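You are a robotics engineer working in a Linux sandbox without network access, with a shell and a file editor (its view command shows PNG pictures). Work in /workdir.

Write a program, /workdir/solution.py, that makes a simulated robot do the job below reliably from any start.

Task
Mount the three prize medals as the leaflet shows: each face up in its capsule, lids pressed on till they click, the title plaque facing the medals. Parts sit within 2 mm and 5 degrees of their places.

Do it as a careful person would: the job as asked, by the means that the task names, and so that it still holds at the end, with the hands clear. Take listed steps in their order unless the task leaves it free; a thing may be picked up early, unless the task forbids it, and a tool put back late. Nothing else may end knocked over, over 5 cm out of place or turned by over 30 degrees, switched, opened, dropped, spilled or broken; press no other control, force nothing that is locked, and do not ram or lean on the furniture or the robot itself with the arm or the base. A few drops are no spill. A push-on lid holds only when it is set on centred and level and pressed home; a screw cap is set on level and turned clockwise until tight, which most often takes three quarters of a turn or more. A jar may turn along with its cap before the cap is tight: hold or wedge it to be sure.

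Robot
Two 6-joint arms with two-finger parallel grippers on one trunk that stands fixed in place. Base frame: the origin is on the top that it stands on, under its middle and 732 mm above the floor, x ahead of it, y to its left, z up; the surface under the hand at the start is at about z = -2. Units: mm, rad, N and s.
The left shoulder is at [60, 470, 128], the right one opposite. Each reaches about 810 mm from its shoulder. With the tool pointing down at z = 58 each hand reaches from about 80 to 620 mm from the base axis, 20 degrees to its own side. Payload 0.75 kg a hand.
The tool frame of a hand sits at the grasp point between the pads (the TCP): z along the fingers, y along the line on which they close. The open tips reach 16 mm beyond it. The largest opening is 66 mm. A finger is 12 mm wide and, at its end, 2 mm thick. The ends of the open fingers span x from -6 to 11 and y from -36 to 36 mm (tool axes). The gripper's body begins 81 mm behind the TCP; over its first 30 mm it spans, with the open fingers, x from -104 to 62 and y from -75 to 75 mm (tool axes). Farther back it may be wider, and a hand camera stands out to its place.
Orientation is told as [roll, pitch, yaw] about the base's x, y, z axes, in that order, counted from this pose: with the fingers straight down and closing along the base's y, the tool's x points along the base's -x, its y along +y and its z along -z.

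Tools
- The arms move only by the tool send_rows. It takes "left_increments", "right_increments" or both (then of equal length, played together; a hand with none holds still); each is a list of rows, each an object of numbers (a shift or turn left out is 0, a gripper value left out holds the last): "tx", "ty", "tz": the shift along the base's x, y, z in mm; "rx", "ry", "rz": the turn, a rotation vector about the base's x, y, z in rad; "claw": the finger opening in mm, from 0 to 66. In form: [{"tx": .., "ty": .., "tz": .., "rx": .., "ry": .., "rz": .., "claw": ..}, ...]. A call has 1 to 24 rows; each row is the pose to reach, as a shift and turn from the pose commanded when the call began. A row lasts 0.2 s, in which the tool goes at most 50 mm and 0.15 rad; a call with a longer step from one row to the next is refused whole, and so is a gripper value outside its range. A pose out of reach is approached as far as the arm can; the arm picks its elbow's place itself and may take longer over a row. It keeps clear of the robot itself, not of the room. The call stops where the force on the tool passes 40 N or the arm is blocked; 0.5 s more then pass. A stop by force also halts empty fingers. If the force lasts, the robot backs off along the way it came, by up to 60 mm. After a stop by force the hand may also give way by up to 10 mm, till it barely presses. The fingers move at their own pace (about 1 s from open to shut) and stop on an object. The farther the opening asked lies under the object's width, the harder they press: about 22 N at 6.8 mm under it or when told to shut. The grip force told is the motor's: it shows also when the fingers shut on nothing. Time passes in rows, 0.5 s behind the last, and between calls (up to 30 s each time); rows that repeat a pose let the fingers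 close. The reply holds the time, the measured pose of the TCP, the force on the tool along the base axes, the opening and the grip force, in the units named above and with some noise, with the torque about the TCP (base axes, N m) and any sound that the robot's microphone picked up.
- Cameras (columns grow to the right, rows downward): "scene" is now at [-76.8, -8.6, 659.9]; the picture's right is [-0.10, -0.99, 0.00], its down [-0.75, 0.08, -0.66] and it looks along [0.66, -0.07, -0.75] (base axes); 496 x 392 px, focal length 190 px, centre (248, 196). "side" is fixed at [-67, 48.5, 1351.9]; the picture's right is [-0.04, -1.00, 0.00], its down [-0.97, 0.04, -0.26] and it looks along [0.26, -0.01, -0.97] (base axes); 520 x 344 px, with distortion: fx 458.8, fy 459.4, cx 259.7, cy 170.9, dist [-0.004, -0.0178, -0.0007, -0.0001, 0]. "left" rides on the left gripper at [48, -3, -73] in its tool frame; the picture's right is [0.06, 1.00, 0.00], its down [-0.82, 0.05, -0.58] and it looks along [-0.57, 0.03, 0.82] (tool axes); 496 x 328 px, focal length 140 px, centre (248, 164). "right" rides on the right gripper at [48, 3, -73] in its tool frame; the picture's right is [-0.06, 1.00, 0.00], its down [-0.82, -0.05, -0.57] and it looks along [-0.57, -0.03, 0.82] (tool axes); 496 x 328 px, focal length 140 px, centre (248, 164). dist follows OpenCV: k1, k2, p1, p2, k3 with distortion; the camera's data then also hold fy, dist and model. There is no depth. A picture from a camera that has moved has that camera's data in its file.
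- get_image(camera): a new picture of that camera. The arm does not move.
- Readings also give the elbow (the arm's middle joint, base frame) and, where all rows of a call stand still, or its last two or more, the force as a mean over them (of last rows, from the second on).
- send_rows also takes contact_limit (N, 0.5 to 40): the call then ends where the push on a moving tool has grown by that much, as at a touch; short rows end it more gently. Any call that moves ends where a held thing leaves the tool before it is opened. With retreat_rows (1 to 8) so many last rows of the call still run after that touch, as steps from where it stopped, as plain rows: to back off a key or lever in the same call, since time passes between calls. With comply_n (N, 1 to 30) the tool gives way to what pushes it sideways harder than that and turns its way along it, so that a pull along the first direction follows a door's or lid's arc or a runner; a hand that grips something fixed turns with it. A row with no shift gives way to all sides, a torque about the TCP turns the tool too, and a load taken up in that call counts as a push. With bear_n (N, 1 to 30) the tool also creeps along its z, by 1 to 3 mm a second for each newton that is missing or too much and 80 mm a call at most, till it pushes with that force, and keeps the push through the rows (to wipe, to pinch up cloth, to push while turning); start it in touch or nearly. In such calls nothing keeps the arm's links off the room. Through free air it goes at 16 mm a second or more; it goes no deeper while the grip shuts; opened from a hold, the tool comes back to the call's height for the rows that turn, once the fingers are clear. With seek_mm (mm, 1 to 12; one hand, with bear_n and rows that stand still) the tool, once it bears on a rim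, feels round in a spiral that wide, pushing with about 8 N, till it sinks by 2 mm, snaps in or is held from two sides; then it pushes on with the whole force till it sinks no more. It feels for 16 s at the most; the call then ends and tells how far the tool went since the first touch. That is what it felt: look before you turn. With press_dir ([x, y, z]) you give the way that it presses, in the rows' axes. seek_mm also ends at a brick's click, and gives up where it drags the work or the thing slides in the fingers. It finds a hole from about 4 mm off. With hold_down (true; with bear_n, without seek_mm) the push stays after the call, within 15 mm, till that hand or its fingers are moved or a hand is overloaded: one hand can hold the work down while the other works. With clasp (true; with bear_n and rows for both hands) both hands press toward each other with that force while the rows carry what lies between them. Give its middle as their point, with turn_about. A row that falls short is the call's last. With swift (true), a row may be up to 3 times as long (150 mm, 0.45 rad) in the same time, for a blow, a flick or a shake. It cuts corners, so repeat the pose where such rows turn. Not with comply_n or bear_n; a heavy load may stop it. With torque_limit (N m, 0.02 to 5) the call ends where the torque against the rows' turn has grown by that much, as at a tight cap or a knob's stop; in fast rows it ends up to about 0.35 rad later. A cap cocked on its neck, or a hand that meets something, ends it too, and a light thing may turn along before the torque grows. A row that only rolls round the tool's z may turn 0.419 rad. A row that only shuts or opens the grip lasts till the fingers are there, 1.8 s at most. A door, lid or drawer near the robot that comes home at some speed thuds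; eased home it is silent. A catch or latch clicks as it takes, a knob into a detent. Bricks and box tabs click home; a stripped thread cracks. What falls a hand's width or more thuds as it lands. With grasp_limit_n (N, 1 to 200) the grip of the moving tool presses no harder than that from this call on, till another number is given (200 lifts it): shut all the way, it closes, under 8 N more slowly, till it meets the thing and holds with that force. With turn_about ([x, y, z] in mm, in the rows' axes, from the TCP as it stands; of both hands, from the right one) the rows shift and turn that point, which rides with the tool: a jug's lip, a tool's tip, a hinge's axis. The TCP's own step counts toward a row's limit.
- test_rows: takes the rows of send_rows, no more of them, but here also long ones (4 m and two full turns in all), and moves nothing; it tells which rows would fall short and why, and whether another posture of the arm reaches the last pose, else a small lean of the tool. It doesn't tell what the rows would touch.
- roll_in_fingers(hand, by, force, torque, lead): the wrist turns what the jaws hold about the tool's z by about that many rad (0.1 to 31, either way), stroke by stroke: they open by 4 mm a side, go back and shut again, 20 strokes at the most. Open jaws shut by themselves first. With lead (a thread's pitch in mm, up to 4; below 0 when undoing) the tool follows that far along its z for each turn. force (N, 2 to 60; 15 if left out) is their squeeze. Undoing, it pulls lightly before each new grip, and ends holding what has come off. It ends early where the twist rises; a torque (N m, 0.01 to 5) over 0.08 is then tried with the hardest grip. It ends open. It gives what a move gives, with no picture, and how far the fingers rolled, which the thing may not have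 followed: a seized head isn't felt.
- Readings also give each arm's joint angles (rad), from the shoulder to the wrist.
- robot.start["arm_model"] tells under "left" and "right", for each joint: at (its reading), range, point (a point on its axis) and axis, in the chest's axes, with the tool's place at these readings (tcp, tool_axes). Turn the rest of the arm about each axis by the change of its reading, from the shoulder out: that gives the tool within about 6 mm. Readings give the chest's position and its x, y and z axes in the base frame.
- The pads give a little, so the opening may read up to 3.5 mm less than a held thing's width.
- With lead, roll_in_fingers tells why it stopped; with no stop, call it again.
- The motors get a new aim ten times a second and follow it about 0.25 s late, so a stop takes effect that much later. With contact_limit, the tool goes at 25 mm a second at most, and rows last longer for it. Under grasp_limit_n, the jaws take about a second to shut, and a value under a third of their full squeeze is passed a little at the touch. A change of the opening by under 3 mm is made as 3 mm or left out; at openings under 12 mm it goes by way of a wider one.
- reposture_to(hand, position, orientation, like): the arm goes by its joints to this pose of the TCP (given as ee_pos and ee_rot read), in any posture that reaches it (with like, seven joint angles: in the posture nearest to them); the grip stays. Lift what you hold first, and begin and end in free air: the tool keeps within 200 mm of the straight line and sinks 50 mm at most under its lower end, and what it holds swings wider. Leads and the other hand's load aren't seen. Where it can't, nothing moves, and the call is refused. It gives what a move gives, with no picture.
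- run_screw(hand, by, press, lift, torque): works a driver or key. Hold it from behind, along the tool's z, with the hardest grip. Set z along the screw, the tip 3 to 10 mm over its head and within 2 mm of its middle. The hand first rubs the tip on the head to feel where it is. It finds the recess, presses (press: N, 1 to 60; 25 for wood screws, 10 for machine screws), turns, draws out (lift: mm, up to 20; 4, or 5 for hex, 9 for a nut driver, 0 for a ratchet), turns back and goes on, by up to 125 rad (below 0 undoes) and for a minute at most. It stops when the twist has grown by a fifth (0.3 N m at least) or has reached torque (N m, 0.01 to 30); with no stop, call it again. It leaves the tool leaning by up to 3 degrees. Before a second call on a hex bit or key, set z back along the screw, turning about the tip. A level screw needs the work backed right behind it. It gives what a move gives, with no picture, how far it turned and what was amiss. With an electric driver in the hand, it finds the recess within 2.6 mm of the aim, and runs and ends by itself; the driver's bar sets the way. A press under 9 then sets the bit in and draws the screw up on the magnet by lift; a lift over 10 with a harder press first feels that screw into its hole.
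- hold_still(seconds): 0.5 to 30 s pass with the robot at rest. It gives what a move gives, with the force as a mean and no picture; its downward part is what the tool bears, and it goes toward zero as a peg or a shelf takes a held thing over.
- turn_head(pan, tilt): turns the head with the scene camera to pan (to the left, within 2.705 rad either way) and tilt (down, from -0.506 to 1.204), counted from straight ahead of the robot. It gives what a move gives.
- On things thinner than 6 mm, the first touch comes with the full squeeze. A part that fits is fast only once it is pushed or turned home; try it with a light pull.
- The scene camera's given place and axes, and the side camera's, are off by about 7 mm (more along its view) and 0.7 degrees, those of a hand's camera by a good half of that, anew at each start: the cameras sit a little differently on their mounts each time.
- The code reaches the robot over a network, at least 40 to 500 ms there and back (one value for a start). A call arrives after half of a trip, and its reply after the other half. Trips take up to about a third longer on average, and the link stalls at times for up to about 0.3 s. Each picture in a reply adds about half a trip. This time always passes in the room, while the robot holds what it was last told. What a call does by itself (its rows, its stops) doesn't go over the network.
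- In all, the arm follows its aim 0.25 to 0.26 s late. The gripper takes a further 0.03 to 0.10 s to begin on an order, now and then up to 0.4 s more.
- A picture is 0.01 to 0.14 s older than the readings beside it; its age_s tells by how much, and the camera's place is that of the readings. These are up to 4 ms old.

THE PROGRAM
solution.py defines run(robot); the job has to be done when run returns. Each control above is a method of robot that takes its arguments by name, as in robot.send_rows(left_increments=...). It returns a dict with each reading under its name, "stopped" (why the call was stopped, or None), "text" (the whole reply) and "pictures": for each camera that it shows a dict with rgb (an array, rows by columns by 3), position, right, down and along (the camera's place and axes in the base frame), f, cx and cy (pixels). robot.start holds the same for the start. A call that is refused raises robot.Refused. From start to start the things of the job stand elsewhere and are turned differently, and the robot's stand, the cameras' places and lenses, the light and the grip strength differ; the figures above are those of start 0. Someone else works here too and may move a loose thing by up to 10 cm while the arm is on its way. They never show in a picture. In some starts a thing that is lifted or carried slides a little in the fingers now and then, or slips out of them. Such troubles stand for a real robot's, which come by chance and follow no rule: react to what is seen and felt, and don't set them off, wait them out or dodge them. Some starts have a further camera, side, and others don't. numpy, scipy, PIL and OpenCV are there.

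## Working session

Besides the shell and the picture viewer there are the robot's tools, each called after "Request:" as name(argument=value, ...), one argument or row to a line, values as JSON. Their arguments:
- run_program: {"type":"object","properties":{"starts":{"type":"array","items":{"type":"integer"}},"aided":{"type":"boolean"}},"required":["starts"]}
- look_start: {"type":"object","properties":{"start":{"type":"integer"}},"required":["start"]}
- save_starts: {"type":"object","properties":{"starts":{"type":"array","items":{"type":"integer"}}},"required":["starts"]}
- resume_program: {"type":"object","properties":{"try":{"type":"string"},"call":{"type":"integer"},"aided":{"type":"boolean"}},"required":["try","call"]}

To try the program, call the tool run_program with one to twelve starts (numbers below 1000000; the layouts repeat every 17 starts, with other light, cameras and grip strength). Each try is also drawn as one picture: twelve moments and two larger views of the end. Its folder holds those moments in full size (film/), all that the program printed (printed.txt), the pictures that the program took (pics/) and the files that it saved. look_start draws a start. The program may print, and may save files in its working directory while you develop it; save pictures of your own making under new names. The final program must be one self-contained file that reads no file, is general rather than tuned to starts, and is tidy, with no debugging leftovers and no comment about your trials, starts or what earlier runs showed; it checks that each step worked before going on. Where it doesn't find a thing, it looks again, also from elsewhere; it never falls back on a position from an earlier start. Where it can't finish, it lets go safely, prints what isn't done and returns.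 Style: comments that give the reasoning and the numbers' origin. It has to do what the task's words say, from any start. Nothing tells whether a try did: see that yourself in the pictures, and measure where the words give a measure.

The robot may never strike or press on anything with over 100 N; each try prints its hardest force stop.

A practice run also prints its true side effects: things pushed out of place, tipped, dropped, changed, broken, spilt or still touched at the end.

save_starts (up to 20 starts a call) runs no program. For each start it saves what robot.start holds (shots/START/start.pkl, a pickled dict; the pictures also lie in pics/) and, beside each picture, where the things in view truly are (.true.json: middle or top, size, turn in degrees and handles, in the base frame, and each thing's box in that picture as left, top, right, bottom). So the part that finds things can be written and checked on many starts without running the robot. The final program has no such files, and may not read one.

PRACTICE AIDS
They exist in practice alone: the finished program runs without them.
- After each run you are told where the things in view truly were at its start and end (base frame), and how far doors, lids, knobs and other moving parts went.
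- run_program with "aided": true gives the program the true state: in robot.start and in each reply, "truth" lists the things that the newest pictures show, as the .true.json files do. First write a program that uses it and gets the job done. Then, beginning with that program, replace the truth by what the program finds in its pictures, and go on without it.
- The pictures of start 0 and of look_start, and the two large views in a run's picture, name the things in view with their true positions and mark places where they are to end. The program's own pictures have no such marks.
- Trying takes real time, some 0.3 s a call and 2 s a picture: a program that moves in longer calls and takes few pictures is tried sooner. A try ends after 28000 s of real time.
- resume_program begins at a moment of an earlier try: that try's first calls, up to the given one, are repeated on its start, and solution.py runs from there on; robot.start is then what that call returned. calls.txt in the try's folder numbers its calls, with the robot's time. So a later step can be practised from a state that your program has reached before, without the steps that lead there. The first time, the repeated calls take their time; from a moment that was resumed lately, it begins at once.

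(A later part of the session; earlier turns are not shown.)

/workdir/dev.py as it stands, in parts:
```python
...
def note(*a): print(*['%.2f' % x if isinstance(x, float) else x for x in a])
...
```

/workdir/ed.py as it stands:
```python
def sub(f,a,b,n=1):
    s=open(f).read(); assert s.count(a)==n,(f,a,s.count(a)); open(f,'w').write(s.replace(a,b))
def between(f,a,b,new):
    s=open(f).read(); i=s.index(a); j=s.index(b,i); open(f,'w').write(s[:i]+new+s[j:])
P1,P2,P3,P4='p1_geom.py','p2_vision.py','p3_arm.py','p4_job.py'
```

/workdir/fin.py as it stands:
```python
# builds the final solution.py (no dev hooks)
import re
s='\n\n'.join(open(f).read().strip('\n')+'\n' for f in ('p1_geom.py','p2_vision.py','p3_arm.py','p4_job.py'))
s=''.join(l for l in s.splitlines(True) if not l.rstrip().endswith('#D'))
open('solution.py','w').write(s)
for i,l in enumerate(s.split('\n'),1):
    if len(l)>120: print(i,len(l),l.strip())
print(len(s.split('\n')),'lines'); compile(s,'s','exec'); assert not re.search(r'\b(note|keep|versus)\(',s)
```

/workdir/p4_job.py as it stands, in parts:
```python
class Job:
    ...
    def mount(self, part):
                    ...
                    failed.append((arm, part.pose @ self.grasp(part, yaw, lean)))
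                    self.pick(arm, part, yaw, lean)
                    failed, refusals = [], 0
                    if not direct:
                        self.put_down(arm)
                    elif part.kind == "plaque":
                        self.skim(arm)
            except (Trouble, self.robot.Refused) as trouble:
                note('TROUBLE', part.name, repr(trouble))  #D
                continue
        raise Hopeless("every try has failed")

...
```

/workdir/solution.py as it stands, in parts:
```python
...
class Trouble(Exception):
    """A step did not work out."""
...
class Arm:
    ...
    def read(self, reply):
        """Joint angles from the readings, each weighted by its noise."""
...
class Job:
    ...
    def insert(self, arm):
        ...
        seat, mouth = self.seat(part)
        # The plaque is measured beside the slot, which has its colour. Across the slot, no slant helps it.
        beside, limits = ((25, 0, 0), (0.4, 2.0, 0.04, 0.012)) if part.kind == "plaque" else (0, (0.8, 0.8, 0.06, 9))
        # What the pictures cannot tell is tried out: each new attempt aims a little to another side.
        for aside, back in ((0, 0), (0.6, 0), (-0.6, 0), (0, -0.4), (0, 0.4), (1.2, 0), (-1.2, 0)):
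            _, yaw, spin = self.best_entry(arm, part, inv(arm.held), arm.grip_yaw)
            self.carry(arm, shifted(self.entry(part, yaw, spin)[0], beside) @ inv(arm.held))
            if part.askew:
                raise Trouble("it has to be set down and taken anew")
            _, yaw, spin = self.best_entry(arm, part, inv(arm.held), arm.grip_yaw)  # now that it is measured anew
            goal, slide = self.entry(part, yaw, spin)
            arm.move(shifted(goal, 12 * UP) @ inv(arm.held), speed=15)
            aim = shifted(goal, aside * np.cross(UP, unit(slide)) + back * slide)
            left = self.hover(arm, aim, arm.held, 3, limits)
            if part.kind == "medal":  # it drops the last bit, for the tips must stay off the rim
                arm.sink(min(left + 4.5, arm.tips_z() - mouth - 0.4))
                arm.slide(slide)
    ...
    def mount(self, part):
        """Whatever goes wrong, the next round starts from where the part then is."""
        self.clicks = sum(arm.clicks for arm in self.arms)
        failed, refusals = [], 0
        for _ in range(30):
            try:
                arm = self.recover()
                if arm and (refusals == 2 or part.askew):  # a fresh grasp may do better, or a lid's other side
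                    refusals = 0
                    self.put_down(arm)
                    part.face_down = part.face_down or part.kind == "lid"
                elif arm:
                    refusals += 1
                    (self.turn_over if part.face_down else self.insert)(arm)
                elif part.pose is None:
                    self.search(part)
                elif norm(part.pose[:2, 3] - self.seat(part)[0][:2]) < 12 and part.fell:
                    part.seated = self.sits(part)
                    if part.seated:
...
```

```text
truly, at the end (base frame, mm): small capsule cup middle [285.0, 86.0, 33.0], turned 59.0 degrees; bronze prize medal middle [285.0, 85.0, 39.0], turned -98.0 degrees; large capsule cup middle [278.0, 9.0, 33.0], turned 78.0 degrees; gold prize medal middle [278.0, 8.0, 39.0], turned -96.0 degrees; medium capsule cup middle [271.0, -68.0, 33.0], turned 57.0 degrees; silver prize medal middle [271.0, -69.0, 39.0], turned -95.0 degrees; title plaque middle [327.0, 5.0, 41.0], turned -95.0 degrees; small capsule lid middle [285.0, 86.0, 40.0], turned 139.0 degrees; large capsule lid middle [278.0, 9.0, 40.0], turned 126.0 degrees; medium capsule lid middle [271.0, -68.0, 40.0], turned 143.0 degrees; library seal press lever middle [352.0, 580.0, 128.0], turned to -0.0 degrees (shut 0.0, open 26.0); numbering press knob middle [263.0, -567.0, 70.0], turned to -0.0 degrees (shut 0.0, open 18.0); library seal press seal die middle [379.0, 577.0, 54.0], slid to -0.0 (shut 0.0, open 16.0); numbering press middle [267.0, -567.0, 38.0], turned -95.0 degrees; library seal press middle [379.0, 577.0, 45.0], turned -95.0 degrees; postage printer print key middle [548.0, -383.0, 125.0], slid to -0.0 (shut 0.0, open 3.0)
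truly, parts that move: library seal press lever turns from 0 (shut) to 26 (open) degrees: -0 at the start, -0 to -0 on the way, -0 at the end; library seal press seal die slides from 0 (shut) to 16 (open) mm: -0 at the start, -0 to -0 on the way, -0 at the end; sleeve heat sealer bar turns from 0 (shut) to 24 (open) degrees: -0 at the start, -0 to -0 on the way, -0 at the end; numbering press knob turns from 0 (shut) to 18 (open) degrees: -0 at the start, -0 to -0 on the way, -0 at the end; postage printer print key slides from 0 (shut) to 3 (open) mm: -0 at the start, -0 to -0 on the way, -0 at the end; hole punch lever turns from 0 (shut) to 20 (open) degrees: -0 at the start, -0 to -0 on the way, -0 at the end; desk right top drawer slides from 0 (shut) to 360 (open) mm: 54.6 at the start, 54.6 to 54.6 on the way, 54.6 at the end
All three medals and the plaque are mounted.

start 296: the program ran to its end; ended at 696 s after 413 calls; force stops 0; side effects: none; picture: runs/047_start296/film.png
truly, at the start (base frame, mm): small capsule cup middle [250.0, 349.0, 20.0], turned -164.0 degrees; bronze prize medal middle [378.0, 68.0, 23.0], turned -86.0 degrees; large capsule cup middle [182.0, 324.0, 20.0], turned -20.0 degrees; gold prize medal middle [384.0, -22.0, 23.0], turned -86.0 degrees; medium capsule cup middle [174.0, -17.0, 13.0], turned -6.0 degrees; silver prize medal middle [371.0, 163.0, 23.0], turned -86.0 degrees; title plaque middle [385.0, 284.0, 28.0], turned -86.0 degrees; small capsule lid middle [406.0, -151.0, 16.0], turned 166.0 degrees; large capsule lid middle [172.0, -173.0, 2.0], turned 85.0 degrees; medium capsule lid middle [367.0, -236.0, 16.0], turned -64.0 degrees; numbering press knob middle [340.0, -512.0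, 73.0], turned to -0.0 degrees (shut 0.0, open 18.0); numbering press middle [343.0, -511.0, 41.0], turned -86.0 degrees; postage printer print key middle [590.0, -283.0, 128.0], slid to -0.0 (shut 0.0, open 3.0); postcard bundle middle [642.0, -505.0, 53.0], turned -105.0 degrees; postcard bundle middle [630.0, -495.0, 31.0], turned -79.0 degrees; postcard bundle middle [636.0, -500.0, 9.0], turned -96.0 degrees
truly, at the end (base frame, mm): small capsule cup middle [252.0, 135.0, 36.0], turned 175.0 degrees; bronze prize medal middle [252.0, 136.0, 42.0], turned -86.0 degrees; large capsule cup middle [258.0, 59.0, 36.0], turned -33.0 degrees; gold prize medal middle [257.0, 59.0, 41.0], turned -85.0 degrees; medium capsule cup middle [263.0, -19.0, 36.0], turned -38.0 degrees; silver prize medal middle [263.0, -20.0, 42.0], turned -86.0 degrees; title plaque middle [307.0, 62.0, 44.0], turned -86.0 degrees; small capsule lid middle [252.0, 135.0, 43.0], turned -139.0 degrees; large capsule lid middle [258.0, 59.0, 43.0], turned 115.0 degrees; medium capsule lid middle [263.0, -19.0, 43.0], turned -36.0 degrees; numbering press knob middle [340.0, -512.0, 73.0], turned to -0.0 degrees (shut 0.0, open 18.0); library seal press lever middle [235.0, 634.0, 130.0], turned to -0.0 degrees (shut 0.0, open 26.0); numbering press middle [343.0, -511.0, 41.0], turned -86.0 degrees; library seal press seal die middle [262.0, 636.0, 56.0], slid to -0.0 (shut 0.0, open 16.0); library seal press middle [262.0, 636.0, 48.0], turned -86.0 degrees; sleeve heat sealer bar middle [562.0, 427.0, 94.0], turned to -0.0 degrees (shut 0.0, open 24.0)
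truly, parts that move: numbering press knob turns from 0 (shut) to 18 (open) degrees: -0 at the start, -0 to -0 on the way, -0 at the end; postage printer print key slides from 0 (shut) to 3 (open) mm: -0 at the start, -0 to -0 on the way, -0 at the end; library seal press lever turns from 0 (shut) to 26 (open) degrees: -0 at the start, -0 to -0 on the way, -0 at the end; library seal press seal die slides from 0 (shut) to 16 (open) mm: -0 at the start, -0 to -0 on the way, -0 at the end; sleeve heat sealer bar turns from 0 (shut) to 24 (open) degrees: -0 at the start, -0 to -0 on the way, -0 at the end; desk right top drawer slides from 0 (shut) to 360 (open) mm: 0 at the start, 0 to 0 on the way, 0 at the end
All three medals and the plaque are mounted.

start 297: the program ran to its end; ended at 839 s after 422 calls; force stops 0; side effects: none; picture: runs/047_start297/film.png
truly, at the start (base frame, mm): small capsule cup middle [299.0, 266.0, 21.0], turned -138.0 degrees; bronze prize medal middle [396.0, -46.0, 24.0], turned -97.0 degrees; large capsule cup middle [384.0, 256.0, 21.0], turned 108.0 degrees; gold prize medal middle [385.0, -136.0, 24.0], turned -97.0 degrees; medium capsule cup middle [221.0, 254.0, 14.0], turned -160.0 degrees; silver prize medal middle [407.0, 48.0, 24.0], turned -97.0 degrees; title plaque middle [444.0, 164.0, 28.0], turned -97.0 degrees; small capsule lid middle [369.0, -269.0, 17.0], turned 97.0 degrees; large capsule lid middle [206.0, -357.0, 11.0], turned 15.0 degrees; medium capsule lid middle [254.0, -215.0, 17.0], turned -55.0 degrees; medal stand middle [287.0, -34.0, 25.0], turned -97.0 degrees; medal board middle [331.0, -39.0, 10.0], turned -97.0 degrees; medal leaflet middle [591.0, -79.0,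 131.0], turned -92.0 degrees; library seal press lever middle [363.0, 536.0, 131.0], turned to -0.0 degrees (shut 0.0, open 26.0); picture postcard middle [731.0, -152.0, 307.0], turned -97.0 degrees; picture postcard middle [750.0, 7.0, 307.0], turned -97.0 degrees
truly, at the end (base frame, mm): small capsule cup middle [285.0, 42.0, 37.0], turned -164.0 degrees; bronze prize medal middle [285.0, 42.0, 42.0], turned -98.0 degrees; large capsule cup middle [276.0, -32.0, 37.0], turned 51.0 degrees; gold prize medal middle [275.0, -33.0, 42.0], turned -95.0 degrees; medium capsule cup middle [266.0, -110.0, 37.0], turned 129.0 degrees; silver prize medal middle [265.0, -110.0, 42.0], turned -96.0 degrees; title plaque middle [325.0, -37.0, 44.0], turned -97.0 degrees; small capsule lid middle [285.0, 42.0, 44.0], turned 130.0 degrees; large capsule lid middle [276.0, -32.0, 44.0], turned 71.0 degrees; medium capsule lid middle [266.0, -110.0, 44.0], turned -45.0 degrees; library seal press lever middle [363.0, 536.0, 131.0], turned to -0.0 degrees (shut 0.0, open 26.0); library seal press seal die middle [390.0, 533.0, 57.0], slid to -0.0 (shut 0.0, open 16.0); numbering press knob middle [249.0, -608.0, 73.0], turned to -0.0 degrees (shut 0.0, open 18.0); library seal press middle [390.0, 533.0, 48.0], turned -97.0 degrees; postage printer print key middle [538.0, -431.0, 129.0], slid to -0.0 (shut 0.0, open 3.0); numbering press middle [252.0, -609.0, 41.0], turned -97.0 degrees
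truly, parts that move: library seal press lever turns from 0 (shut) to 26 (open) degrees: -0 at the start, -0 to -0 on the way, -0 at the end; library seal press seal die slides from 0 (shut) to 16 (open) mm: -0 at the start, -0 to -0 on the way, -0 at the end; numbering press knob turns from 0 (shut) to 18 (open) degrees: -0 at the start, -0 to -0 on the way, -0 at the end; postage printer print key slides from 0 (shut) to 3 (open) mm: -0 at the start, -0 to -0 on the way, -0 at the end; sleeve heat sealer bar turns from 0 (shut) to 24 (open) degrees: -0 at the start, -0 to -0 on the way, -0 at the end; hole punch lever turns from 0 (shut) to 20 (open) degrees: -0 at the start, -0 to -0 on the way, -0 at the end; desk right top drawer slides from 0 (shut) to 360 (open) mm: 0 at the start, 0 to 0 on the way, 0 at the end
All three medals and the plaque are mounted.

start 298: the program ran to its end; ended at 769 s after 478 calls; force stops 0; side effects: none; picture: runs/047_start298/film.png
truly, at the start (base frame, mm): small capsule cup middle [183.0, 197.0, 14.0], turned 136.0 degrees; bronze prize medal middle [348.0, -84.0, 17.0], turned -89.0 degrees; large capsule cup middle [232.0, 111.0, 14.0], turned 7.0 degrees; gold prize medal middle [350.0, -174.0, 17.0], turned -89.0 degrees; medium capsule cup middle [283.0, 196.0, 14.0], turned 112.0 degrees; silver prize medal middle [347.0, 11.0, 17.0], turned -89.0 degrees; title plaque middle [368.0, 132.0, 21.0], turned -89.0 degrees; small capsule lid middle [356.0, -247.0, 10.0], turned 125.0 degrees; large capsule lid middle [210.0, -414.0, 4.0], turned 170.0 degrees; medium capsule lid middle [296.0, -374.0, 10.0], turned -173.0 degrees; postage printer print key middle [540.0, -446.0, 121.0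], slid to -0.0 (shut 0.0, open 3.0); sleeve heat sealer bar middle [552.0, 265.0, 88.0], turned to -0.0 degrees (shut 0.0, open 24.0); postage printer middle [553.0, -445.0, 54.0], turned -89.0 degrees; numbering press knob middle [278.0, -660.0, 66.0], turned to -0.0 degrees (shut 0.0, open 18.0); sleeve heat sealer middle [541.0, 265.0, 29.0], turned -89.0 degrees; library seal press lever middle [241.0, 478.0, 124.0], turned to -0.0 degrees (shut 0.0, open 26.0)
truly, at the end (base frame, mm): small capsule cup middle [226.0, -10.0, 30.0], turned 136.0 degrees; bronze prize medal middle [226.0, -9.0, 35.0], turned -89.0 degrees; large capsule cup middle [227.0, -86.0, 30.0], turned -22.0 degrees; gold prize medal middle [227.0, -87.0, 35.0], turned -88.0 degrees; medium capsule cup middle [229.0, -164.0, 30.0], turned 51.0 degrees; silver prize medal middle [229.0, -165.0, 35.0], turned -87.0 degrees; title plaque middle [277.0, -85.0, 37.0], turned -89.0 degrees; small capsule lid middle [226.0, -10.0, 36.0], turned 157.0 degrees; large capsule lid middle [227.0, -86.0, 36.0], turned -123.0 degrees; medium capsule lid middle [229.0, -164.0, 36.0], turned -133.0 degrees; library seal press lever middle [241.0, 478.0, 124.0], turned to -0.0 degrees (shut 0.0, open 26.0); library seal press seal die middle [267.0, 484.0, 50.0], slid to -0.0 (shut 0.0, open 16.0); library seal press middle [267.0, 484.0, 41.0], turned -77.0 degrees; postage printer print key middle [540.0, -446.0, 121.0], slid to -0.0 (shut 0.0, open 3.0); coin counting bank zero key middle [475.0, 548.0, 71.0], slid to -0.0 (shut 0.0, open 3.0); numbering press knob middle [278.0, -660.0, 66.0], turned to -0.0 degrees (shut 0.0, open 18.0)
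truly, parts that move: postage printer print key slides from 0 (shut) to 3 (open) mm: -0 at the start, -0 to -0 on the way, -0 at the end; sleeve heat sealer bar turns from 0 (shut) to 24 (open) degrees: -0 at the start, -0 to -0 on the way, -0 at the end; numbering press knob turns from 0 (shut) to 18 (open) degrees: -0 at the start, -0 to -0 on the way, -0 at the end; library seal press lever turns from 0 (shut) to 26 (open) degrees: -0 at the start, -0 to -0 on the way, -0 at the end; library seal press seal die slides from 0 (shut) to 16 (open) mm: -0 at the start, -0 to -0 on the way, -0 at the end; coin counting bank zero key slides from 0 (shut) to 3 (open) mm: -0 at the start, -0 to -0 on the way, -0 at the end; desk right top drawer slides from 0 (shut) to 360 (open) mm: 50.6 at the start, 50.6 to 50.6 on the way, 50.6 at the end
All three medals and the plaque are mounted.

start 299: the program ran to its end; ended at 726 s after 464 calls; force stops 0; side effects: none; picture: runs/047_start299/film.png
truly, at the start (base frame, mm): small capsule cup middle [249.0, 387.0, 22.0], turned 82.0 degrees; bronze prize medal middle [372.0, 84.0, 25.0], turned -88.0 degrees; large capsule cup middle [211.0, 243.0, 22.0], turned 112.0 degrees; gold prize medal middle [376.0, -6.0, 25.0], turned -88.0 degrees; medium capsule cup middle [322.0, 411.0, 15.0], turned -175.0 degrees; silver prize medal middle [369.0, 179.0, 25.0], turned -88.0 degrees; title plaque middle [387.0, 300.0, 29.0], turned -88.0 degrees; small capsule lid middle [367.0, -105.0, 18.0], turned -51.0 degrees; large capsule lid middle [242.0, -220.0, 18.0], turned -170.0 degrees; medium capsule lid middle [185.0, -103.0, 16.0], turned 69.0 degrees; numbering press knob middle [315.0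, -493.0, 74.0], turned to -0.0 degrees (shut 0.0, open 18.0); numbering press middle [319.0, -493.0, 42.0], turned -88.0 degrees; postcard bundle middle [617.0, -497.0, 54.0], turned -107.0 degrees; postcard bundle middle [606.0, -487.0, 32.0], turned -81.0 degrees; postage printer print key middle [573.0, -273.0, 130.0], slid to -0.0 (shut 0.0, open 3.0); postcard bundle middle [611.0, -492.0, 10.0], turned -98.0 degrees
truly, at the end (base frame, mm): small capsule cup middle [250.0, 156.0, 38.0], turned 78.0 degrees; bronze prize medal middle [249.0, 156.0, 43.0], turned -88.0 degrees; large capsule cup middle [252.0, 79.0, 38.0], turned 107.0 degrees; gold prize medal middle [252.0, 79.0, 43.0], turned -88.0 degrees; medium capsule cup middle [254.0, 1.0, 38.0], turned 92.0 degrees; silver prize medal middle [254.0, 2.0, 43.0], turned -89.0 degrees; title plaque middle [302.0, 81.0, 45.0], turned -88.0 degrees; small capsule lid middle [250.0, 156.0, 45.0], turned 5.0 degrees; large capsule lid middle [252.0, 79.0, 45.0], turned -154.0 degrees; medium capsule lid middle [254.0, 1.0, 45.0], turned -10.0 degrees; numbering press knob middle [315.0, -493.0, 74.0], turned to -0.0 degrees (shut 0.0, open 18.0); numbering press middle [319.0, -493.0, 42.0], turned -88.0 degrees; library seal press lever middle [249.0, 655.0, 132.0], turned to -0.0 degrees (shut 0.0, open 26.0); library seal press seal die middle [276.0, 656.0, 58.0], slid to -0.0 (shut 0.0, open 16.0); sleeve heat sealer bar middle [568.0, 437.0, 96.0], turned to -0.0 degrees (shut 0.0, open 24.0); library seal press middle [276.0, 656.0, 49.0], turned -88.0 degrees
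truly, parts that move: numbering press knob turns from 0 (shut) to 18 (open) degrees: -0 at the start, -0 to -0 on the way, -0 at the end; postage printer print key slides from 0 (shut) to 3 (open) mm: -0 at the start, -0 to -0 on the way, -0 at the end; library seal press lever turns from 0 (shut) to 26 (open) degrees: -0 at the start, -0 to -0 on the way, -0 at the end; library seal press seal die slides from 0 (shut) to 16 (open) mm: -0 at the start, -0 to -0 on the way, -0 at the end; sleeve heat sealer bar turns from 0 (shut) to 24 (open) degrees: -0 at the start, -0 to -0 on the way, -0 at the end; desk right top drawer slides from 0 (shut) to 360 (open) mm: 0 at the start, 0 to 0 on the way, 0 at the end
All three medals and the plaque are mounted.

start 300: the program ran to its end; ended at 709 s after 398 calls; force stops 0; side effects: none; picture: runs/047_start300/film.png
truly, at the start (base frame, mm): small capsule cup middle [223.0, 310.0, 21.0], turned 29.0 degrees; bronze prize medal middle [376.0, -9.0, 24.0], turned -96.0 degrees; large capsule cup middle [269.0, 226.0, 21.0], turned -37.0 degrees; gold prize medal middle [367.0, -98.0, 24.0], turned -96.0 degrees; medium capsule cup middle [381.0, 292.0, 21.0], turned 25.0 degrees; silver prize medal middle [385.0, 86.0, 24.0], turned -96.0 degrees; title plaque middle [420.0, 203.0, 28.0], turned -96.0 degrees; small capsule lid middle [360.0, -231.0, 17.0], turned 71.0 degrees; large capsule lid middle [141.0, -258.0, 11.0], turned -126.0 degrees; medium capsule lid middle [224.0, -167.0, 17.0], turned -96.0 degrees; postage printer print key middle [525.0, -390.0, 128.0], slid to -0.0 (shut 0.0, open 3.0); numbering press knob middle [239.0, -573.0, 73.0], turned to -0.0 degrees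 (shut 0.0, open 18.0); postage printer middle [537.0, -391.0, 61.0], turned -96.0 degrees; postcard bundle middle [539.0, -618.0, 53.0], turned -115.0 degrees; postcard bundle middle [529.0, -607.0, 31.0], turned -89.0 degrees; numbering press middle [243.0, -573.0, 41.0], turned -96.0 degrees
truly, at the end (base frame, mm): small capsule cup middle [263.0, 79.0, 37.0], turned 17.0 degrees; bronze prize medal middle [262.0, 79.0, 42.0], turned -96.0 degrees; large capsule cup middle [256.0, 3.0, 37.0], turned -54.0 degrees; gold prize medal middle [255.0, 2.0, 42.0], turned -97.0 degrees; medium capsule cup middle [248.0, -74.0, 37.0], turned -16.0 degrees; silver prize medal middle [248.0, -75.0, 42.0], turned -97.0 degrees; title plaque middle [305.0, -1.0, 44.0], turned -96.0 degrees; small capsule lid middle [263.0, 79.0, 43.0], turned 103.0 degrees; large capsule lid middle [256.0, 3.0, 43.0], turned -156.0 degrees; medium capsule lid middle [248.0, -74.0, 43.0], turned -92.0 degrees; library seal press lever middle [332.0, 574.0, 131.0], turned to -0.0 degrees (shut 0.0, open 26.0); numbering press knob middle [239.0, -573.0, 73.0], turned to -0.0 degrees (shut 0.0, open 18.0); library seal press seal die middle [359.0, 571.0, 57.0], slid to -0.0 (shut 0.0, open 16.0); postage printer print key middle [525.0, -390.0, 128.0], slid to -0.0 (shut 0.0, open 3.0); numbering press middle [243.0, -573.0, 41.0], turned -96.0 degrees; library seal press middle [359.0, 571.0, 48.0], turned -96.0 degrees
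truly, parts that move: postage printer print key slides from 0 (shut) to 3 (open) mm: -0 at the start, -0 to -0 on the way, -0 at the end; numbering press knob turns from 0 (shut) to 18 (open) degrees: -0 at the start, -0 to -0 on the way, -0 at the end; library seal press lever turns from 0 (shut) to 26 (open) degrees: -0 at the start, -0 to -0 on the way, -0 at the end; library seal press seal die slides from 0 (shut) to 16 (open) mm: -0 at the start, -0 to -0 on the way, -0 at the end; sleeve heat sealer bar turns from 0 (shut) to 24 (open) degrees: -0 at the start, -0 to -0 on the way, -0 at the end; desk right top drawer slides from 0 (shut) to 360 (open) mm: 0 at the start, 0 to 0 on the way, 0 at the end
All three medals and the plaque are mounted.

start 301: the program ran to its end; ended at 758 s after 459 calls; force stops 0; side effects: none; picture: runs/047_start301/film.png
truly, at the start (base frame, mm): small capsule cup middle [180.0, 273.0, 8.0], turned 28.0 degrees; bronze prize medal middle [352.0, -71.0, 25.0], turned -95.0 degrees; large capsule cup middle [315.0, 251.0, 19.0], turned -45.0 degrees; gold prize medal middle [345.0, -160.0, 25.0], turned -95.0 degrees; medium capsule cup middle [327.0, 161.0, 22.0], turned -59.0 degrees; silver prize medal middle [360.0, 24.0, 25.0], turned -95.0 degrees; title plaque middle [393.0, 142.0, 29.0], turned -95.0 degrees; small capsule lid middle [324.0, -307.0, 18.0], turned 79.0 degrees; large capsule lid middle [144.0, -329.0, 18.0], turned -40.0 degrees; medium capsule lid middle [239.0, -227.0, 18.0], turned 80.0 degrees; medal board middle [287.0, -65.0, 11.0], turned -95.0 degrees; medal stand middle [243.0, -61.0, 26.0], turned -95.0 degrees; medal leaflet middle [563.0, -157.0, 132.0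], turned -95.0 degrees; sleeve heat sealer bar middle [590.0, 256.0, 96.0], turned to -0.0 degrees (shut 0.0, open 24.0); library seal press lever middle [299.0, 511.0, 132.0], turned to -0.0 degrees (shut 0.0, open 26.0); sleeve heat sealer middle [579.0, 257.0, 37.0], turned -95.0 degrees
truly, at the end (base frame, mm): small capsule cup middle [238.0, 15.0, 38.0], turned 23.0 degrees; bronze prize medal middle [238.0, 15.0, 43.0], turned -93.0 degrees; large capsule cup middle [232.0, -61.0, 38.0], turned -164.0 degrees; gold prize medal middle [231.0, -61.0, 43.0], turned -95.0 degrees; medium capsule cup middle [226.0, -139.0, 38.0], turned -135.0 degrees; silver prize medal middle [226.0, -139.0, 43.0], turned -93.0 degrees; title plaque middle [281.0, -64.0, 45.0], turned -95.0 degrees; small capsule lid middle [238.0, 15.0, 44.0], turned 122.0 degrees; large capsule lid middle [232.0, -61.0, 44.0], turned -33.0 degrees; medium capsule lid middle [226.0, -139.0, 44.0], turned 84.0 degrees; library seal press lever middle [299.0, 511.0, 132.0], turned to -0.0 degrees (shut 0.0, open 26.0); library seal press seal die middle [326.0, 509.0, 58.0], slid to -0.0 (shut 0.0, open 16.0); library seal press middle [326.0, 509.0, 49.0], turned -95.0 degrees; postage printer print key middle [507.0, -450.0, 129.0], slid to -0.0 (shut 0.0, open 3.0); numbering press knob middle [224.0, -637.0, 74.0], turned to -0.0 degrees (shut 0.0, open 18.0); postage printer middle [520.0, -451.0, 62.0], turned -95.0 degrees
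truly, parts that move: sleeve heat sealer bar turns from 0 (shut) to 24 (open) degrees: -0 at the start, -0 to -0 on the way, -0 at the end; library seal press lever turns from 0 (shut) to 26 (open) degrees: -0 at the start, -0 to -0 on the way, -0 at the end; library seal press seal die slides from 0 (shut) to 16 (open) mm: -0 at the start, -0 to -0 on the way, -0 at the end; postage printer print key slides from 0 (shut) to 3 (open) mm: -0 at the start, -0 to -0 on the way, -0 at the end; numbering press knob turns from 0 (shut) to 18 (open) degrees: -0 at the start, -0 to -0 on the way, -0 at the end; hole punch lever turns from 0 (shut) to 20 (open) degrees: -0 at the start, -0 to -0 on the way, -0 at the end; coin counting bank zero key slides from 0 (shut) to 3 (open) mm: -0 at the start, -0 to -0 on the way, -0 at the end; desk right top drawer slides from 0 (shut) to 360 (open) mm: 0 at the start, 0 to 0 on the way, 0 at the end
All three medals and the plaque are mounted.

start 302: the program ran to its end; ended at 777 s after 457 calls; force stops 0; side effects: none; picture: runs/047_start302/film.png
truly, at the start (base frame, mm): small capsule cup middle [264.0, 352.0, 20.0], turned 69.0 degrees; bronze prize medal middle [360.0, 43.0, 23.0], turned -93.0 degrees; large capsule cup middle [295.0, 254.0, 20.0], turned 69.0 degrees; gold prize medal middle [356.0, -47.0, 23.0], turned -93.0 degrees; medium capsule cup middle [341.0, 323.0, 20.0], turned 4.0 degrees; silver prize medal middle [365.0, 138.0, 23.0], turned -93.0 degrees; title plaque middle [394.0, 257.0, 27.0], turned -93.0 degrees; small capsule lid middle [291.0, -136.0, 16.0], turned -139.0 degrees; large capsule lid middle [225.0, -246.0, 16.0], turned 147.0 degrees; medium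 capsule lid middle [217.0, -122.0, 16.0], turned -93.0 degrees; numbering press knob middle [251.0, -527.0, 72.0], turned to -0.0 degrees (shut 0.0, open 18.0); postage printer print key middle [528.0, -331.0, 127.0], slid to -0.0 (shut 0.0, open 3.0); postcard bundle middle [552.0, -557.0, 52.0], turned -112.0 degrees; postcard bundle middle [542.0, -547.0, 30.0], turned -86.0 degrees; numbering press middle [255.0, -527.0, 40.0], turned -93.0 degrees; postage printer middle [540.0, -331.0, 60.0], turned -93.0 degrees
truly, at the end (base frame, mm): small capsule cup middle [244.0, 125.0, 36.0], turned 37.0 degrees; bronze prize medal middle [243.0, 126.0, 41.0], turned -93.0 degrees; large capsule cup middle [239.0, 49.0, 36.0], turned 43.0 degrees; gold prize medal middle [239.0, 48.0, 41.0], turned -90.0 degrees; medium capsule cup middle [236.0, -28.0, 36.0], turned -35.0 degrees; silver prize medal middle [236.0, -28.0, 41.0], turned -92.0 degrees; title plaque middle [289.0, 46.0, 43.0], turned -93.0 degrees; small capsule lid middle [244.0, 125.0, 42.0], turned -105.0 degrees; large capsule lid middle [239.0, 49.0, 42.0], turned 163.0 degrees; medium capsule lid middle [236.0, -28.0, 42.0], turned -91.0 degrees; numbering press knob middle [251.0, -527.0, 72.0], turned to -0.0 degrees (shut 0.0, open 18.0); library seal press lever middle [288.0, 622.0, 130.0], turned to -0.0 degrees (shut 0.0, open 26.0); numbering press middle [255.0, -527.0, 40.0], turned -93.0 degrees; library seal press seal die middle [315.0, 621.0, 56.0], slid to -0.0 (shut 0.0, open 16.0); postage printer print key middle [528.0, -331.0, 127.0], slid to -0.0 (shut 0.0, open 3.0); library seal press middle [315.0, 621.0, 47.0], turned -93.0 degrees
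truly, parts that move: numbering press knob turns from 0 (shut) to 18 (open) degrees: -0 at the start, -0 to -0 on the way, -0 at the end; postage printer print key slides from 0 (shut) to 3 (open) mm: -0 at the start, -0 to -0 on the way, -0 at the end; library seal press lever turns from 0 (shut) to 26 (open) degrees: -0 at the start, -0 to -0 on the way, -0 at the end; library seal press seal die slides from 0 (shut) to 16 (open) mm: -0 at the start, -0 to -0 on the way, -0 at the end; sleeve heat sealer bar turns from 0 (shut) to 24 (open) degrees: -0 at the start, -0 to -0 on the way, -0 at the end; desk right top drawer slides from 0 (shut) to 360 (open) mm: 0 at the start, 0 to 0 on the way, 0 at the end
All three medals and the plaque are mounted.

start 303: the program ran to its end; ended at 731 s after 421 calls; force stops 0; side effects: none; picture: runs/047_start303/film.png
truly, at the start (base frame, mm): small capsule cup middle [174.0, 216.0, 14.0], turned 161.0 degrees; bronze prize medal middle [347.0, -70.0, 24.0], turned -97.0 degrees; large capsule cup middle [263.0, 111.0, 21.0], turned 1.0 degrees; gold prize medal middle [336.0, -159.0, 24.0], turned -97.0 degrees; medium capsule cup middle [389.0, 230.0, 21.0], turned -109.0 degrees; silver prize medal middle [358.0, 24.0, 24.0], turned -97.0 degrees; title plaque middle [394.0, 141.0, 28.0], turned -97.0 degrees; small capsule lid middle [289.0, -238.0, 17.0], turned 53.0 degrees; large capsule lid middle [139.0, -255.0, 17.0], turned 18.0 degrees; medium capsule lid middle [279.0, -318.0, 17.0], turned -127.0 degrees; medal board middle [282.0, -63.0, 10.0], turned -97.0 degrees; medal stand middle [237.0, -57.0, 25.0], turned -97.0 degrees; medal leaflet middle [556.0, -102.0, 131.0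], turned -94.0 degrees; library seal press lever middle [313.0, 513.0, 131.0], turned to -0.0 degrees (shut 0.0, open 26.0); picture postcard middle [682.0, -175.0, 307.0], turned -97.0 degrees; picture postcard middle [701.0, -16.0, 307.0], turned -97.0 degrees
truly, at the end (base frame, mm): small capsule cup middle [235.0, 19.0, 37.0], turned -143.0 degrees; bronze prize medal middle [235.0, 19.0, 42.0], turned -96.0 degrees; large capsule cup middle [226.0, -56.0, 37.0], turned -8.0 degrees; gold prize medal middle [226.0, -55.0, 42.0], turned -99.0 degrees; medium capsule cup middle [218.0, -134.0, 37.0], turned -179.0 degrees; silver prize medal middle [218.0, -134.0, 42.0], turned -97.0 degrees; title plaque middle [276.0, -60.0, 44.0], turned -96.0 degrees; small capsule lid middle [235.0, 19.0, 43.0], turned 84.0 degrees; large capsule lid middle [226.0, -56.0, 43.0], turned 16.0 degrees; medium capsule lid middle [218.0, -134.0, 43.0], turned -106.0 degrees; library seal press lever middle [313.0, 513.0, 131.0], turned to -0.0 degrees (shut 0.0, open 26.0); library seal press seal die middle [340.0, 510.0, 57.0], slid to -0.0 (shut 0.0, open 16.0); postage printer print key middle [489.0, -454.0, 128.0], slid to -0.0 (shut 0.0, open 3.0); library seal press middle [340.0, 510.0, 48.0], turned -97.0 degrees; numbering press knob middle [201.0, -632.0, 73.0], turned to -0.0 degrees (shut 0.0, open 18.0); postage printer middle [502.0, -456.0, 61.0], turned -97.0 degrees
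truly, parts that move: library seal press lever turns from 0 (shut) to 26 (open) degrees: -0 at the start, -0 to -0 on the way, -0 at the end; library seal press seal die slides from 0 (shut) to 16 (open) mm: -0 at the start, -0 to -0 on the way, -0 at the end; postage printer print key slides from 0 (shut) to 3 (open) mm: -0 at the start, -0 to -0 on the way, -0 at the end; numbering press knob turns from 0 (shut) to 18 (open) degrees: -0 at the start, -0 to -0 on the way, -0 at the end; sleeve heat sealer bar turns from 0 (shut) to 24 (open) degrees: -0 at the start, -0 to -0 on the way, -0 at the end; coin counting bank zero key slides from 0 (shut) to 3 (open) mm: -0 at the start, -0 to -0 on the way, -0 at the end; hole punch lever turns from 0 (shut) to 20 (open) degrees: -0 at the start, -0 to -0 on the way, -0 at the end; desk right top drawer slides from 0 (shut) to 360 (open) mm: 0 at the start, 0 to 0 on the way, 0 at the end
All three medals and the plaque are mounted.
```

```bash
cd /workdir; ls runs/047_start292 runs/047_start292/film; ls runs/047_start292/pics | tail -4; head -30 runs/047_start292/calls.txt | cut -c1-200; python3 -c "
from PIL import Image
print(Image.open('runs/047_start292/film.png').size)"
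```

```text
runs/047_start292:
calls.txt
film
film.png
pics
printed.txt
solution.py

runs/047_start292/film:
00_0s.png
01_25s.png
02_79s.png
03_104s.png
04_143s.png
05_178s.png
06_239s.png
07_300s.png
08_375s.png
09_464s.png
10_602s.png
11_725s.png
477_left.json
477_left.png
479_left.json
479_left.png
1 1.2 s reposture_to
2 3.6 s reposture_to
3 3.8 s get_image
4 8.5 s send_rows
5 8.6 s get_image
6 11.8 s send_rows
7 12.0 s get_image
8 16.1 s send_rows
9 16.3 s get_image
10 18.6 s send_rows
11 18.8 s get_image
12 20.8 s send_rows
13 20.9 s get_image
14 25.4 s send_rows
15 28.8 s send_rows
16 29.0 s get_image
17 32.2 s send_rows
18 32.4 s get_image
19 36.5 s send_rows
20 36.7 s get_image
21 39.0 s send_rows
22 39.2 s get_image
23 41.2 s send_rows
24 41.3 s get_image
25 67.8 s send_rows
26 70.9 s send_rows
27 71.1 s get_image
28 72.9 s send_rows
29 75.6 s send_rows
30 75.8 s get_image
(1280, 1000)
```

View /workdir/runs/047_start293/film.png

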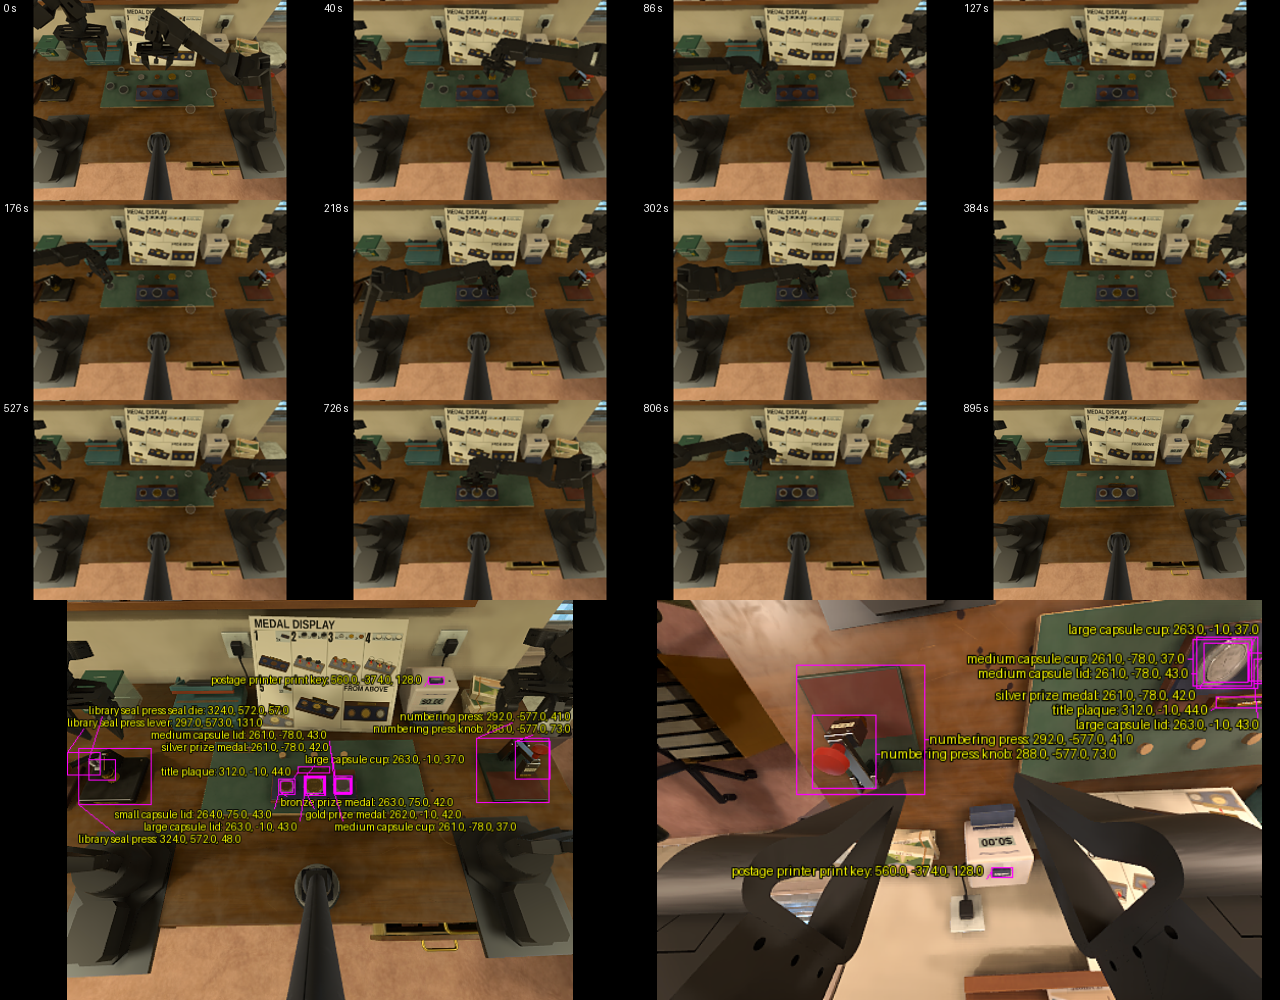

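```bash
cd /workdir; cat > endm.py <<'E'
import sys,glob,cv2,numpy as np
run=sys.argv[1]; T=[]
for d in sorted(glob.glob(f'runs/{run}_start*')):
    f=sorted(glob.glob(d+'/pics/*.png'),key=lambda s:int(s.split('/')[-1].split('_')[0]))
    im=cv2.imread(f[-3])[0:220,88:408]
    im=cv2.rotate(cv2.resize(im,None,fx=1.45,fy=1.45,interpolation=cv2.INTER_CUBIC),cv2.ROTATE_180)
    im=(255*(im/255.)**0.7).astype(np.uint8)
    cv2.putText(im,d.split('start')[1],(4,18),0,0.6,(0,255,255),2); T.append(im)
while len(T)%3: T.append(T[0]*0)
cv2.imwrite('v/end.png',np.vstack([np.hstack(T[i:i+3]) for i in range(0,len(T),3)]))
E
python3 endm.py 047
```

```text
(no output)
```

View /workdir/v/end.png

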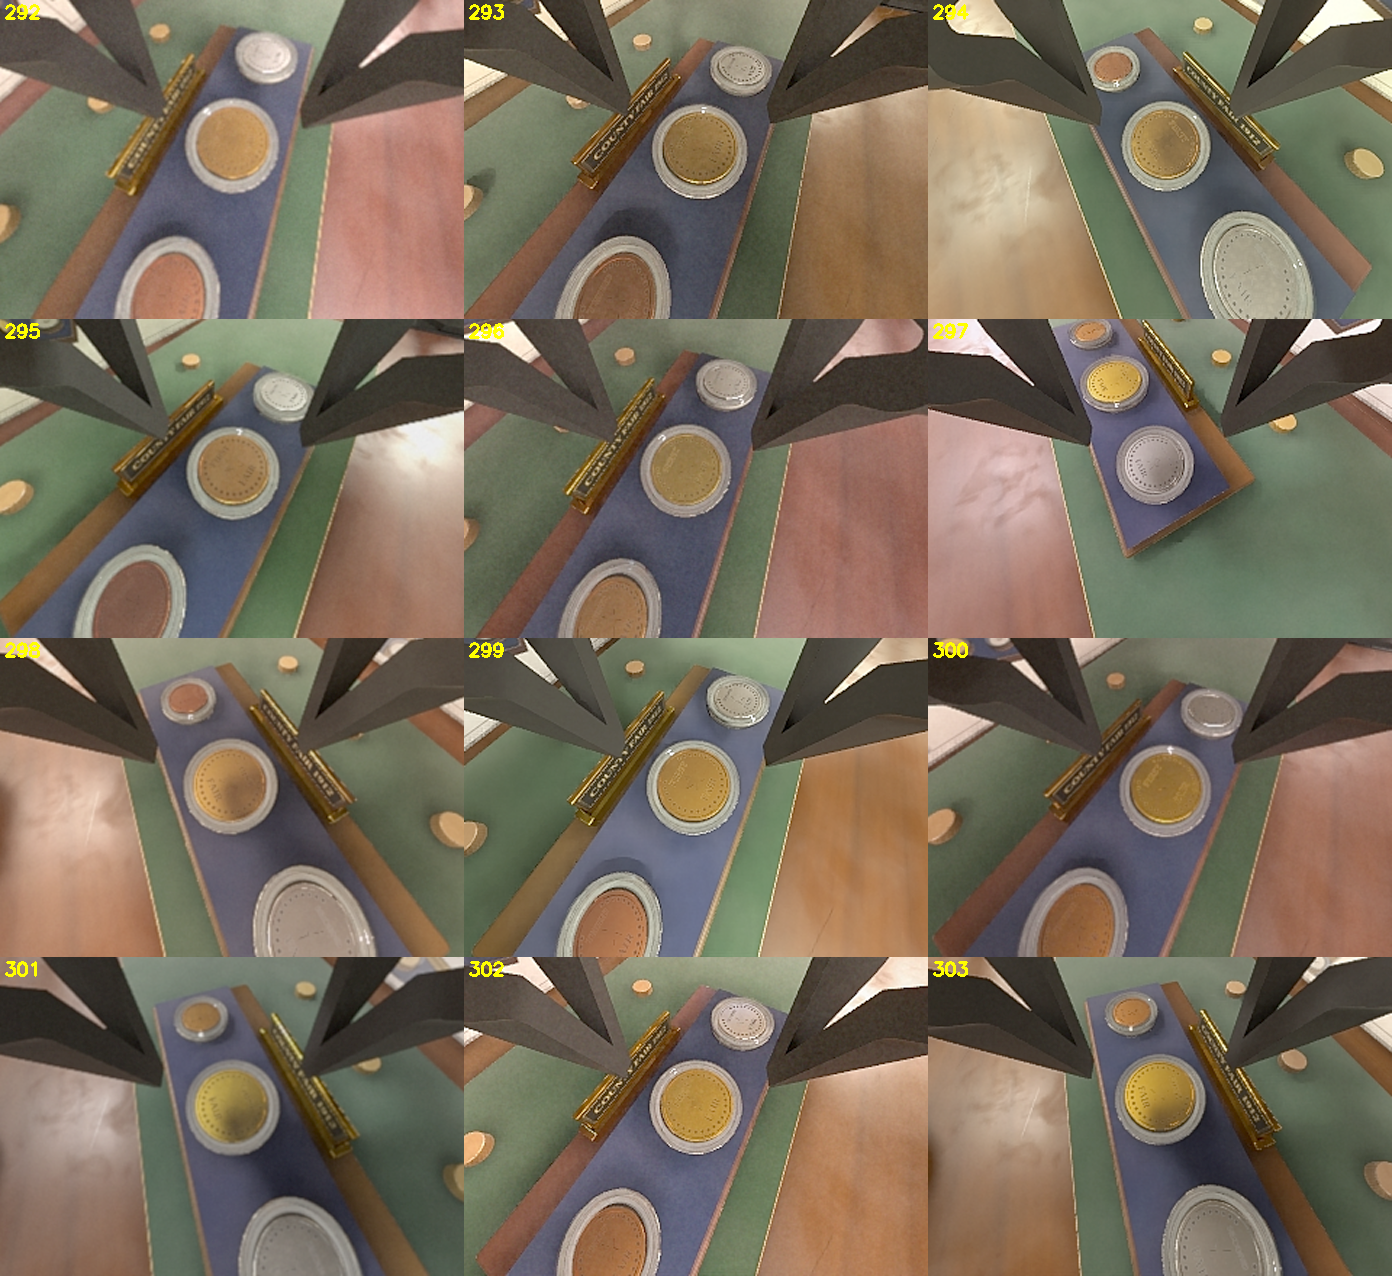

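```bash
cd /workdir; cat > u10.py <<'E'
from ed import *
sub(P4,'''                note('TROUBLE', part.name, repr(trouble))  #D
                continue
''','''                note('TROUBLE', part.name, repr(trouble))  #D
                print(f"{part.name}: {trouble}")
''')
sub(P4,'raise Trouble("it has to be set down and taken anew")','raise Trouble("it has shifted in the fingers")')
sub(P4,'''or a lid's other side
                    refusals = 0
''','''or a lid's other side
                    print(f"{part.name}: it is set down and taken anew")
                    refusals = 0
''')
E
python3 u10.py; python3 fin.py; cat > lint.py <<'E'
import ast,re,collections
src=open('solution.py').read(); t=ast.parse(src)
for f in ast.walk(t):
    if isinstance(f,ast.FunctionDef):
        st=set(); ld=set()
        for n in ast.walk(f):
            if isinstance(n,ast.Name): (ld if isinstance(n.ctx,ast.Load) else st).add(n.id)
            if isinstance(n,ast.ExceptHandler) and n.name: st.add(n.name)
        st|={a.arg for a in f.args.args}
        u=st-ld-{'_','self'}
        if u: print('unused local',f.name,f.lineno,u)
words=collections.Counter(re.findall(r'[A-Za-z_]\w*',src))
for n in ast.walk(t):
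    if isinstance(n,(ast.FunctionDef,ast.ClassDef)) and words[n.name]<2: print('unused def',n.name)
loads={n.attr for n in ast.walk(t) if isinstance(n,ast.Attribute) and isinstance(n.ctx,ast.Load)}|{n.id for n in ast.walk(t) if isinstance(n,ast.Name) and isinstance(n.ctx,ast.Load)}
print('stored only',{n.attr for n in ast.walk(t) if isinstance(n,ast.Attribute) and isinstance(n.ctx,ast.Store)}-loads,{n.id for n in ast.walk(t) if isinstance(n,ast.Name) and isinstance(n.ctx,ast.Store)}-loads)
E
python3 lint.py; grep -n "print(" solution.py; grep -niE "#.*\b(start [0-9]|trial|run [0-9]|earlier|tested|tuned|debug|todo)" solution.py; grep -n "askew" solution.py
```

```text
1697 lines
unused local signal 402 {'points'}
unused local outline 405 {'placed'}
unused local signal 488 {'points'}
unused local outline 491 {'placed'}
unused local in_fingers 530 {'pivot', 'yaw'}
unused local probes 547 {'eyes'}
unused local centre 1452 {'plaque'}
unused def run
stored only set() {'_'}
1624:                    print(f"{part.name}: it is set down and taken anew")
1653:                print(f"{part.name}: {trouble}")
1674:            print(f"{part.name}: {reason}")
1693:        print("Stopped:", trouble)
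1696:    print("Not done: " + ", ".join(missing) if missing else "All three medals and the plaque are mounted.")
336:        self.askew = False  # it leans, or has shifted in the fingers, in a way that cannot be measured
527:        self.askew = not best.whole
538:        self.askew = abs(far - near) > 3.5
539:        return None if self.askew else placed @ pose(position=(0, near, 0))
1380:            if part.askew:
1499:                raise Hopeless("no engraving shows, so its medal may be face down or askew")
1623:                if arm and (refusals == 2 or part.askew):  # a fresh grasp may do better, or a lid's other side
```

```bash
cd /workdir; sed -n 325,345p solution.py; grep -n "^class " solution.py; sed -n 505,545p solution.py
```

```text
class Part:
    """Something to be mounted. Its pose is that of the middle of its underside."""

    def __init__(self, kind, size, radius, height):
        self.kind, self.size, self.name = kind, size, f"{size} {kind}"
        self.radius, self.height = radius, height
        self.pose, self.missed_at = None, []
        self.handled = self.fell = self.seated = False  # fell: it has left the fingers and was not seen since
        self.face_down, self.flips = False, 0
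        self.askew = False  # it leans, or has shifted in the fingers, in a way that cannot be measured

    def lose(self):
        """It is not where it was thought to be."""
        self.missed_at.append(self.pose[:2, 3])
        self.pose = None

    def misses(self, placed):
        """How often it was sought there in vain."""
        return sum(norm(place - placed[:2, 3]) < 12 for place in self.missed_at)
76:class Kinematics:
131:class View:
213:class Fit:
327:class Part:
384:class Disc(Part):
456:class Medal(Disc):
477:class Plaque(Part):
607:class Trouble(Exception):
611:class Hopeless(Exception):
615:class Arm:
908:class Job:
        gleam = np.log(view.sample(pixels) + 10) @ (1.0, -0.3, -0.3)
        step = np.convolve(gleam, np.repeat((-1, 0, 1), (16, 1, 16)) / 16, "same") * np.sign(along)
        feet = along + (eye[1] - along) * self.height / eye[2] * ((eye[1] - along) * along > 0)
        step = (step + 0.6 * np.interp(feet, along, step)) * (abs(abs(along) - self.END) < 25)
        sides = np.array([1, -1]) * np.copysign(1, eye[1])
        ends = [(step * (side * along > 0)).argmax() for side in sides]
        return np.where(step[ends] > 0.15, along[ends] - sides * self.END, np.nan)

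    def fit(self, views, guess, sigma, reaches):
        """In the view that shows it best, its sides give its place across and its turn, its ends its place along.

        A peg of its colour may prop up the far end or lengthen it. The end under the camera tells true even then.
        """
        fits = [Part.fit(self, [view], guess, sigma, reaches) for view in views]
        for view, fit in zip(views, fits):
            (near, far), eye = self.middles(view, fit.pose), apply(inv(fit.pose), view.camera[:3, 3])
            fit.whole, short = abs(far - near) < 7, (far - near) * eye[1] > 0
            if fit.whole or not short and np.hypot(eye[0], abs(eye[1] - near) - self.END) < eye[2] / 2:
                fit.pose = fit.pose @ pose(position=(0, (near + far) / 2 if fit.whole else near, 0))
            else:
                fit.share = 0
        best = max(fits, key=lambda fit: fit.share + 0.3 * fit.whole)
        self.askew = not best.whole
        return best

    def in_fingers(self, view, placed, yaw, pivot):
        """The pose of the held plaque, or None. The end under the camera tells how far it has slid along the pads.

        Its length is seen to within 1 mm. If that is off, it has sunk or pivoted, and the picture does not tell which.
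        """
        near, far = self.middles(view, placed)
        if np.isnan(far - near):
            return None
        self.askew = abs(far - near) > 3.5
        return None if self.askew else placed @ pose(position=(0, near, 0))

    def hull(self, placed):
        return apply(placed, np.array(list(itertools.product((-1, 1), np.linspace(-1, 1, 9), (0, 2)))) * self.HALF)

    def distance(self, points):
        return norm(np.maximum(abs(points[..., :2]) - self.HALF[:2], 0), axis=-1)
```

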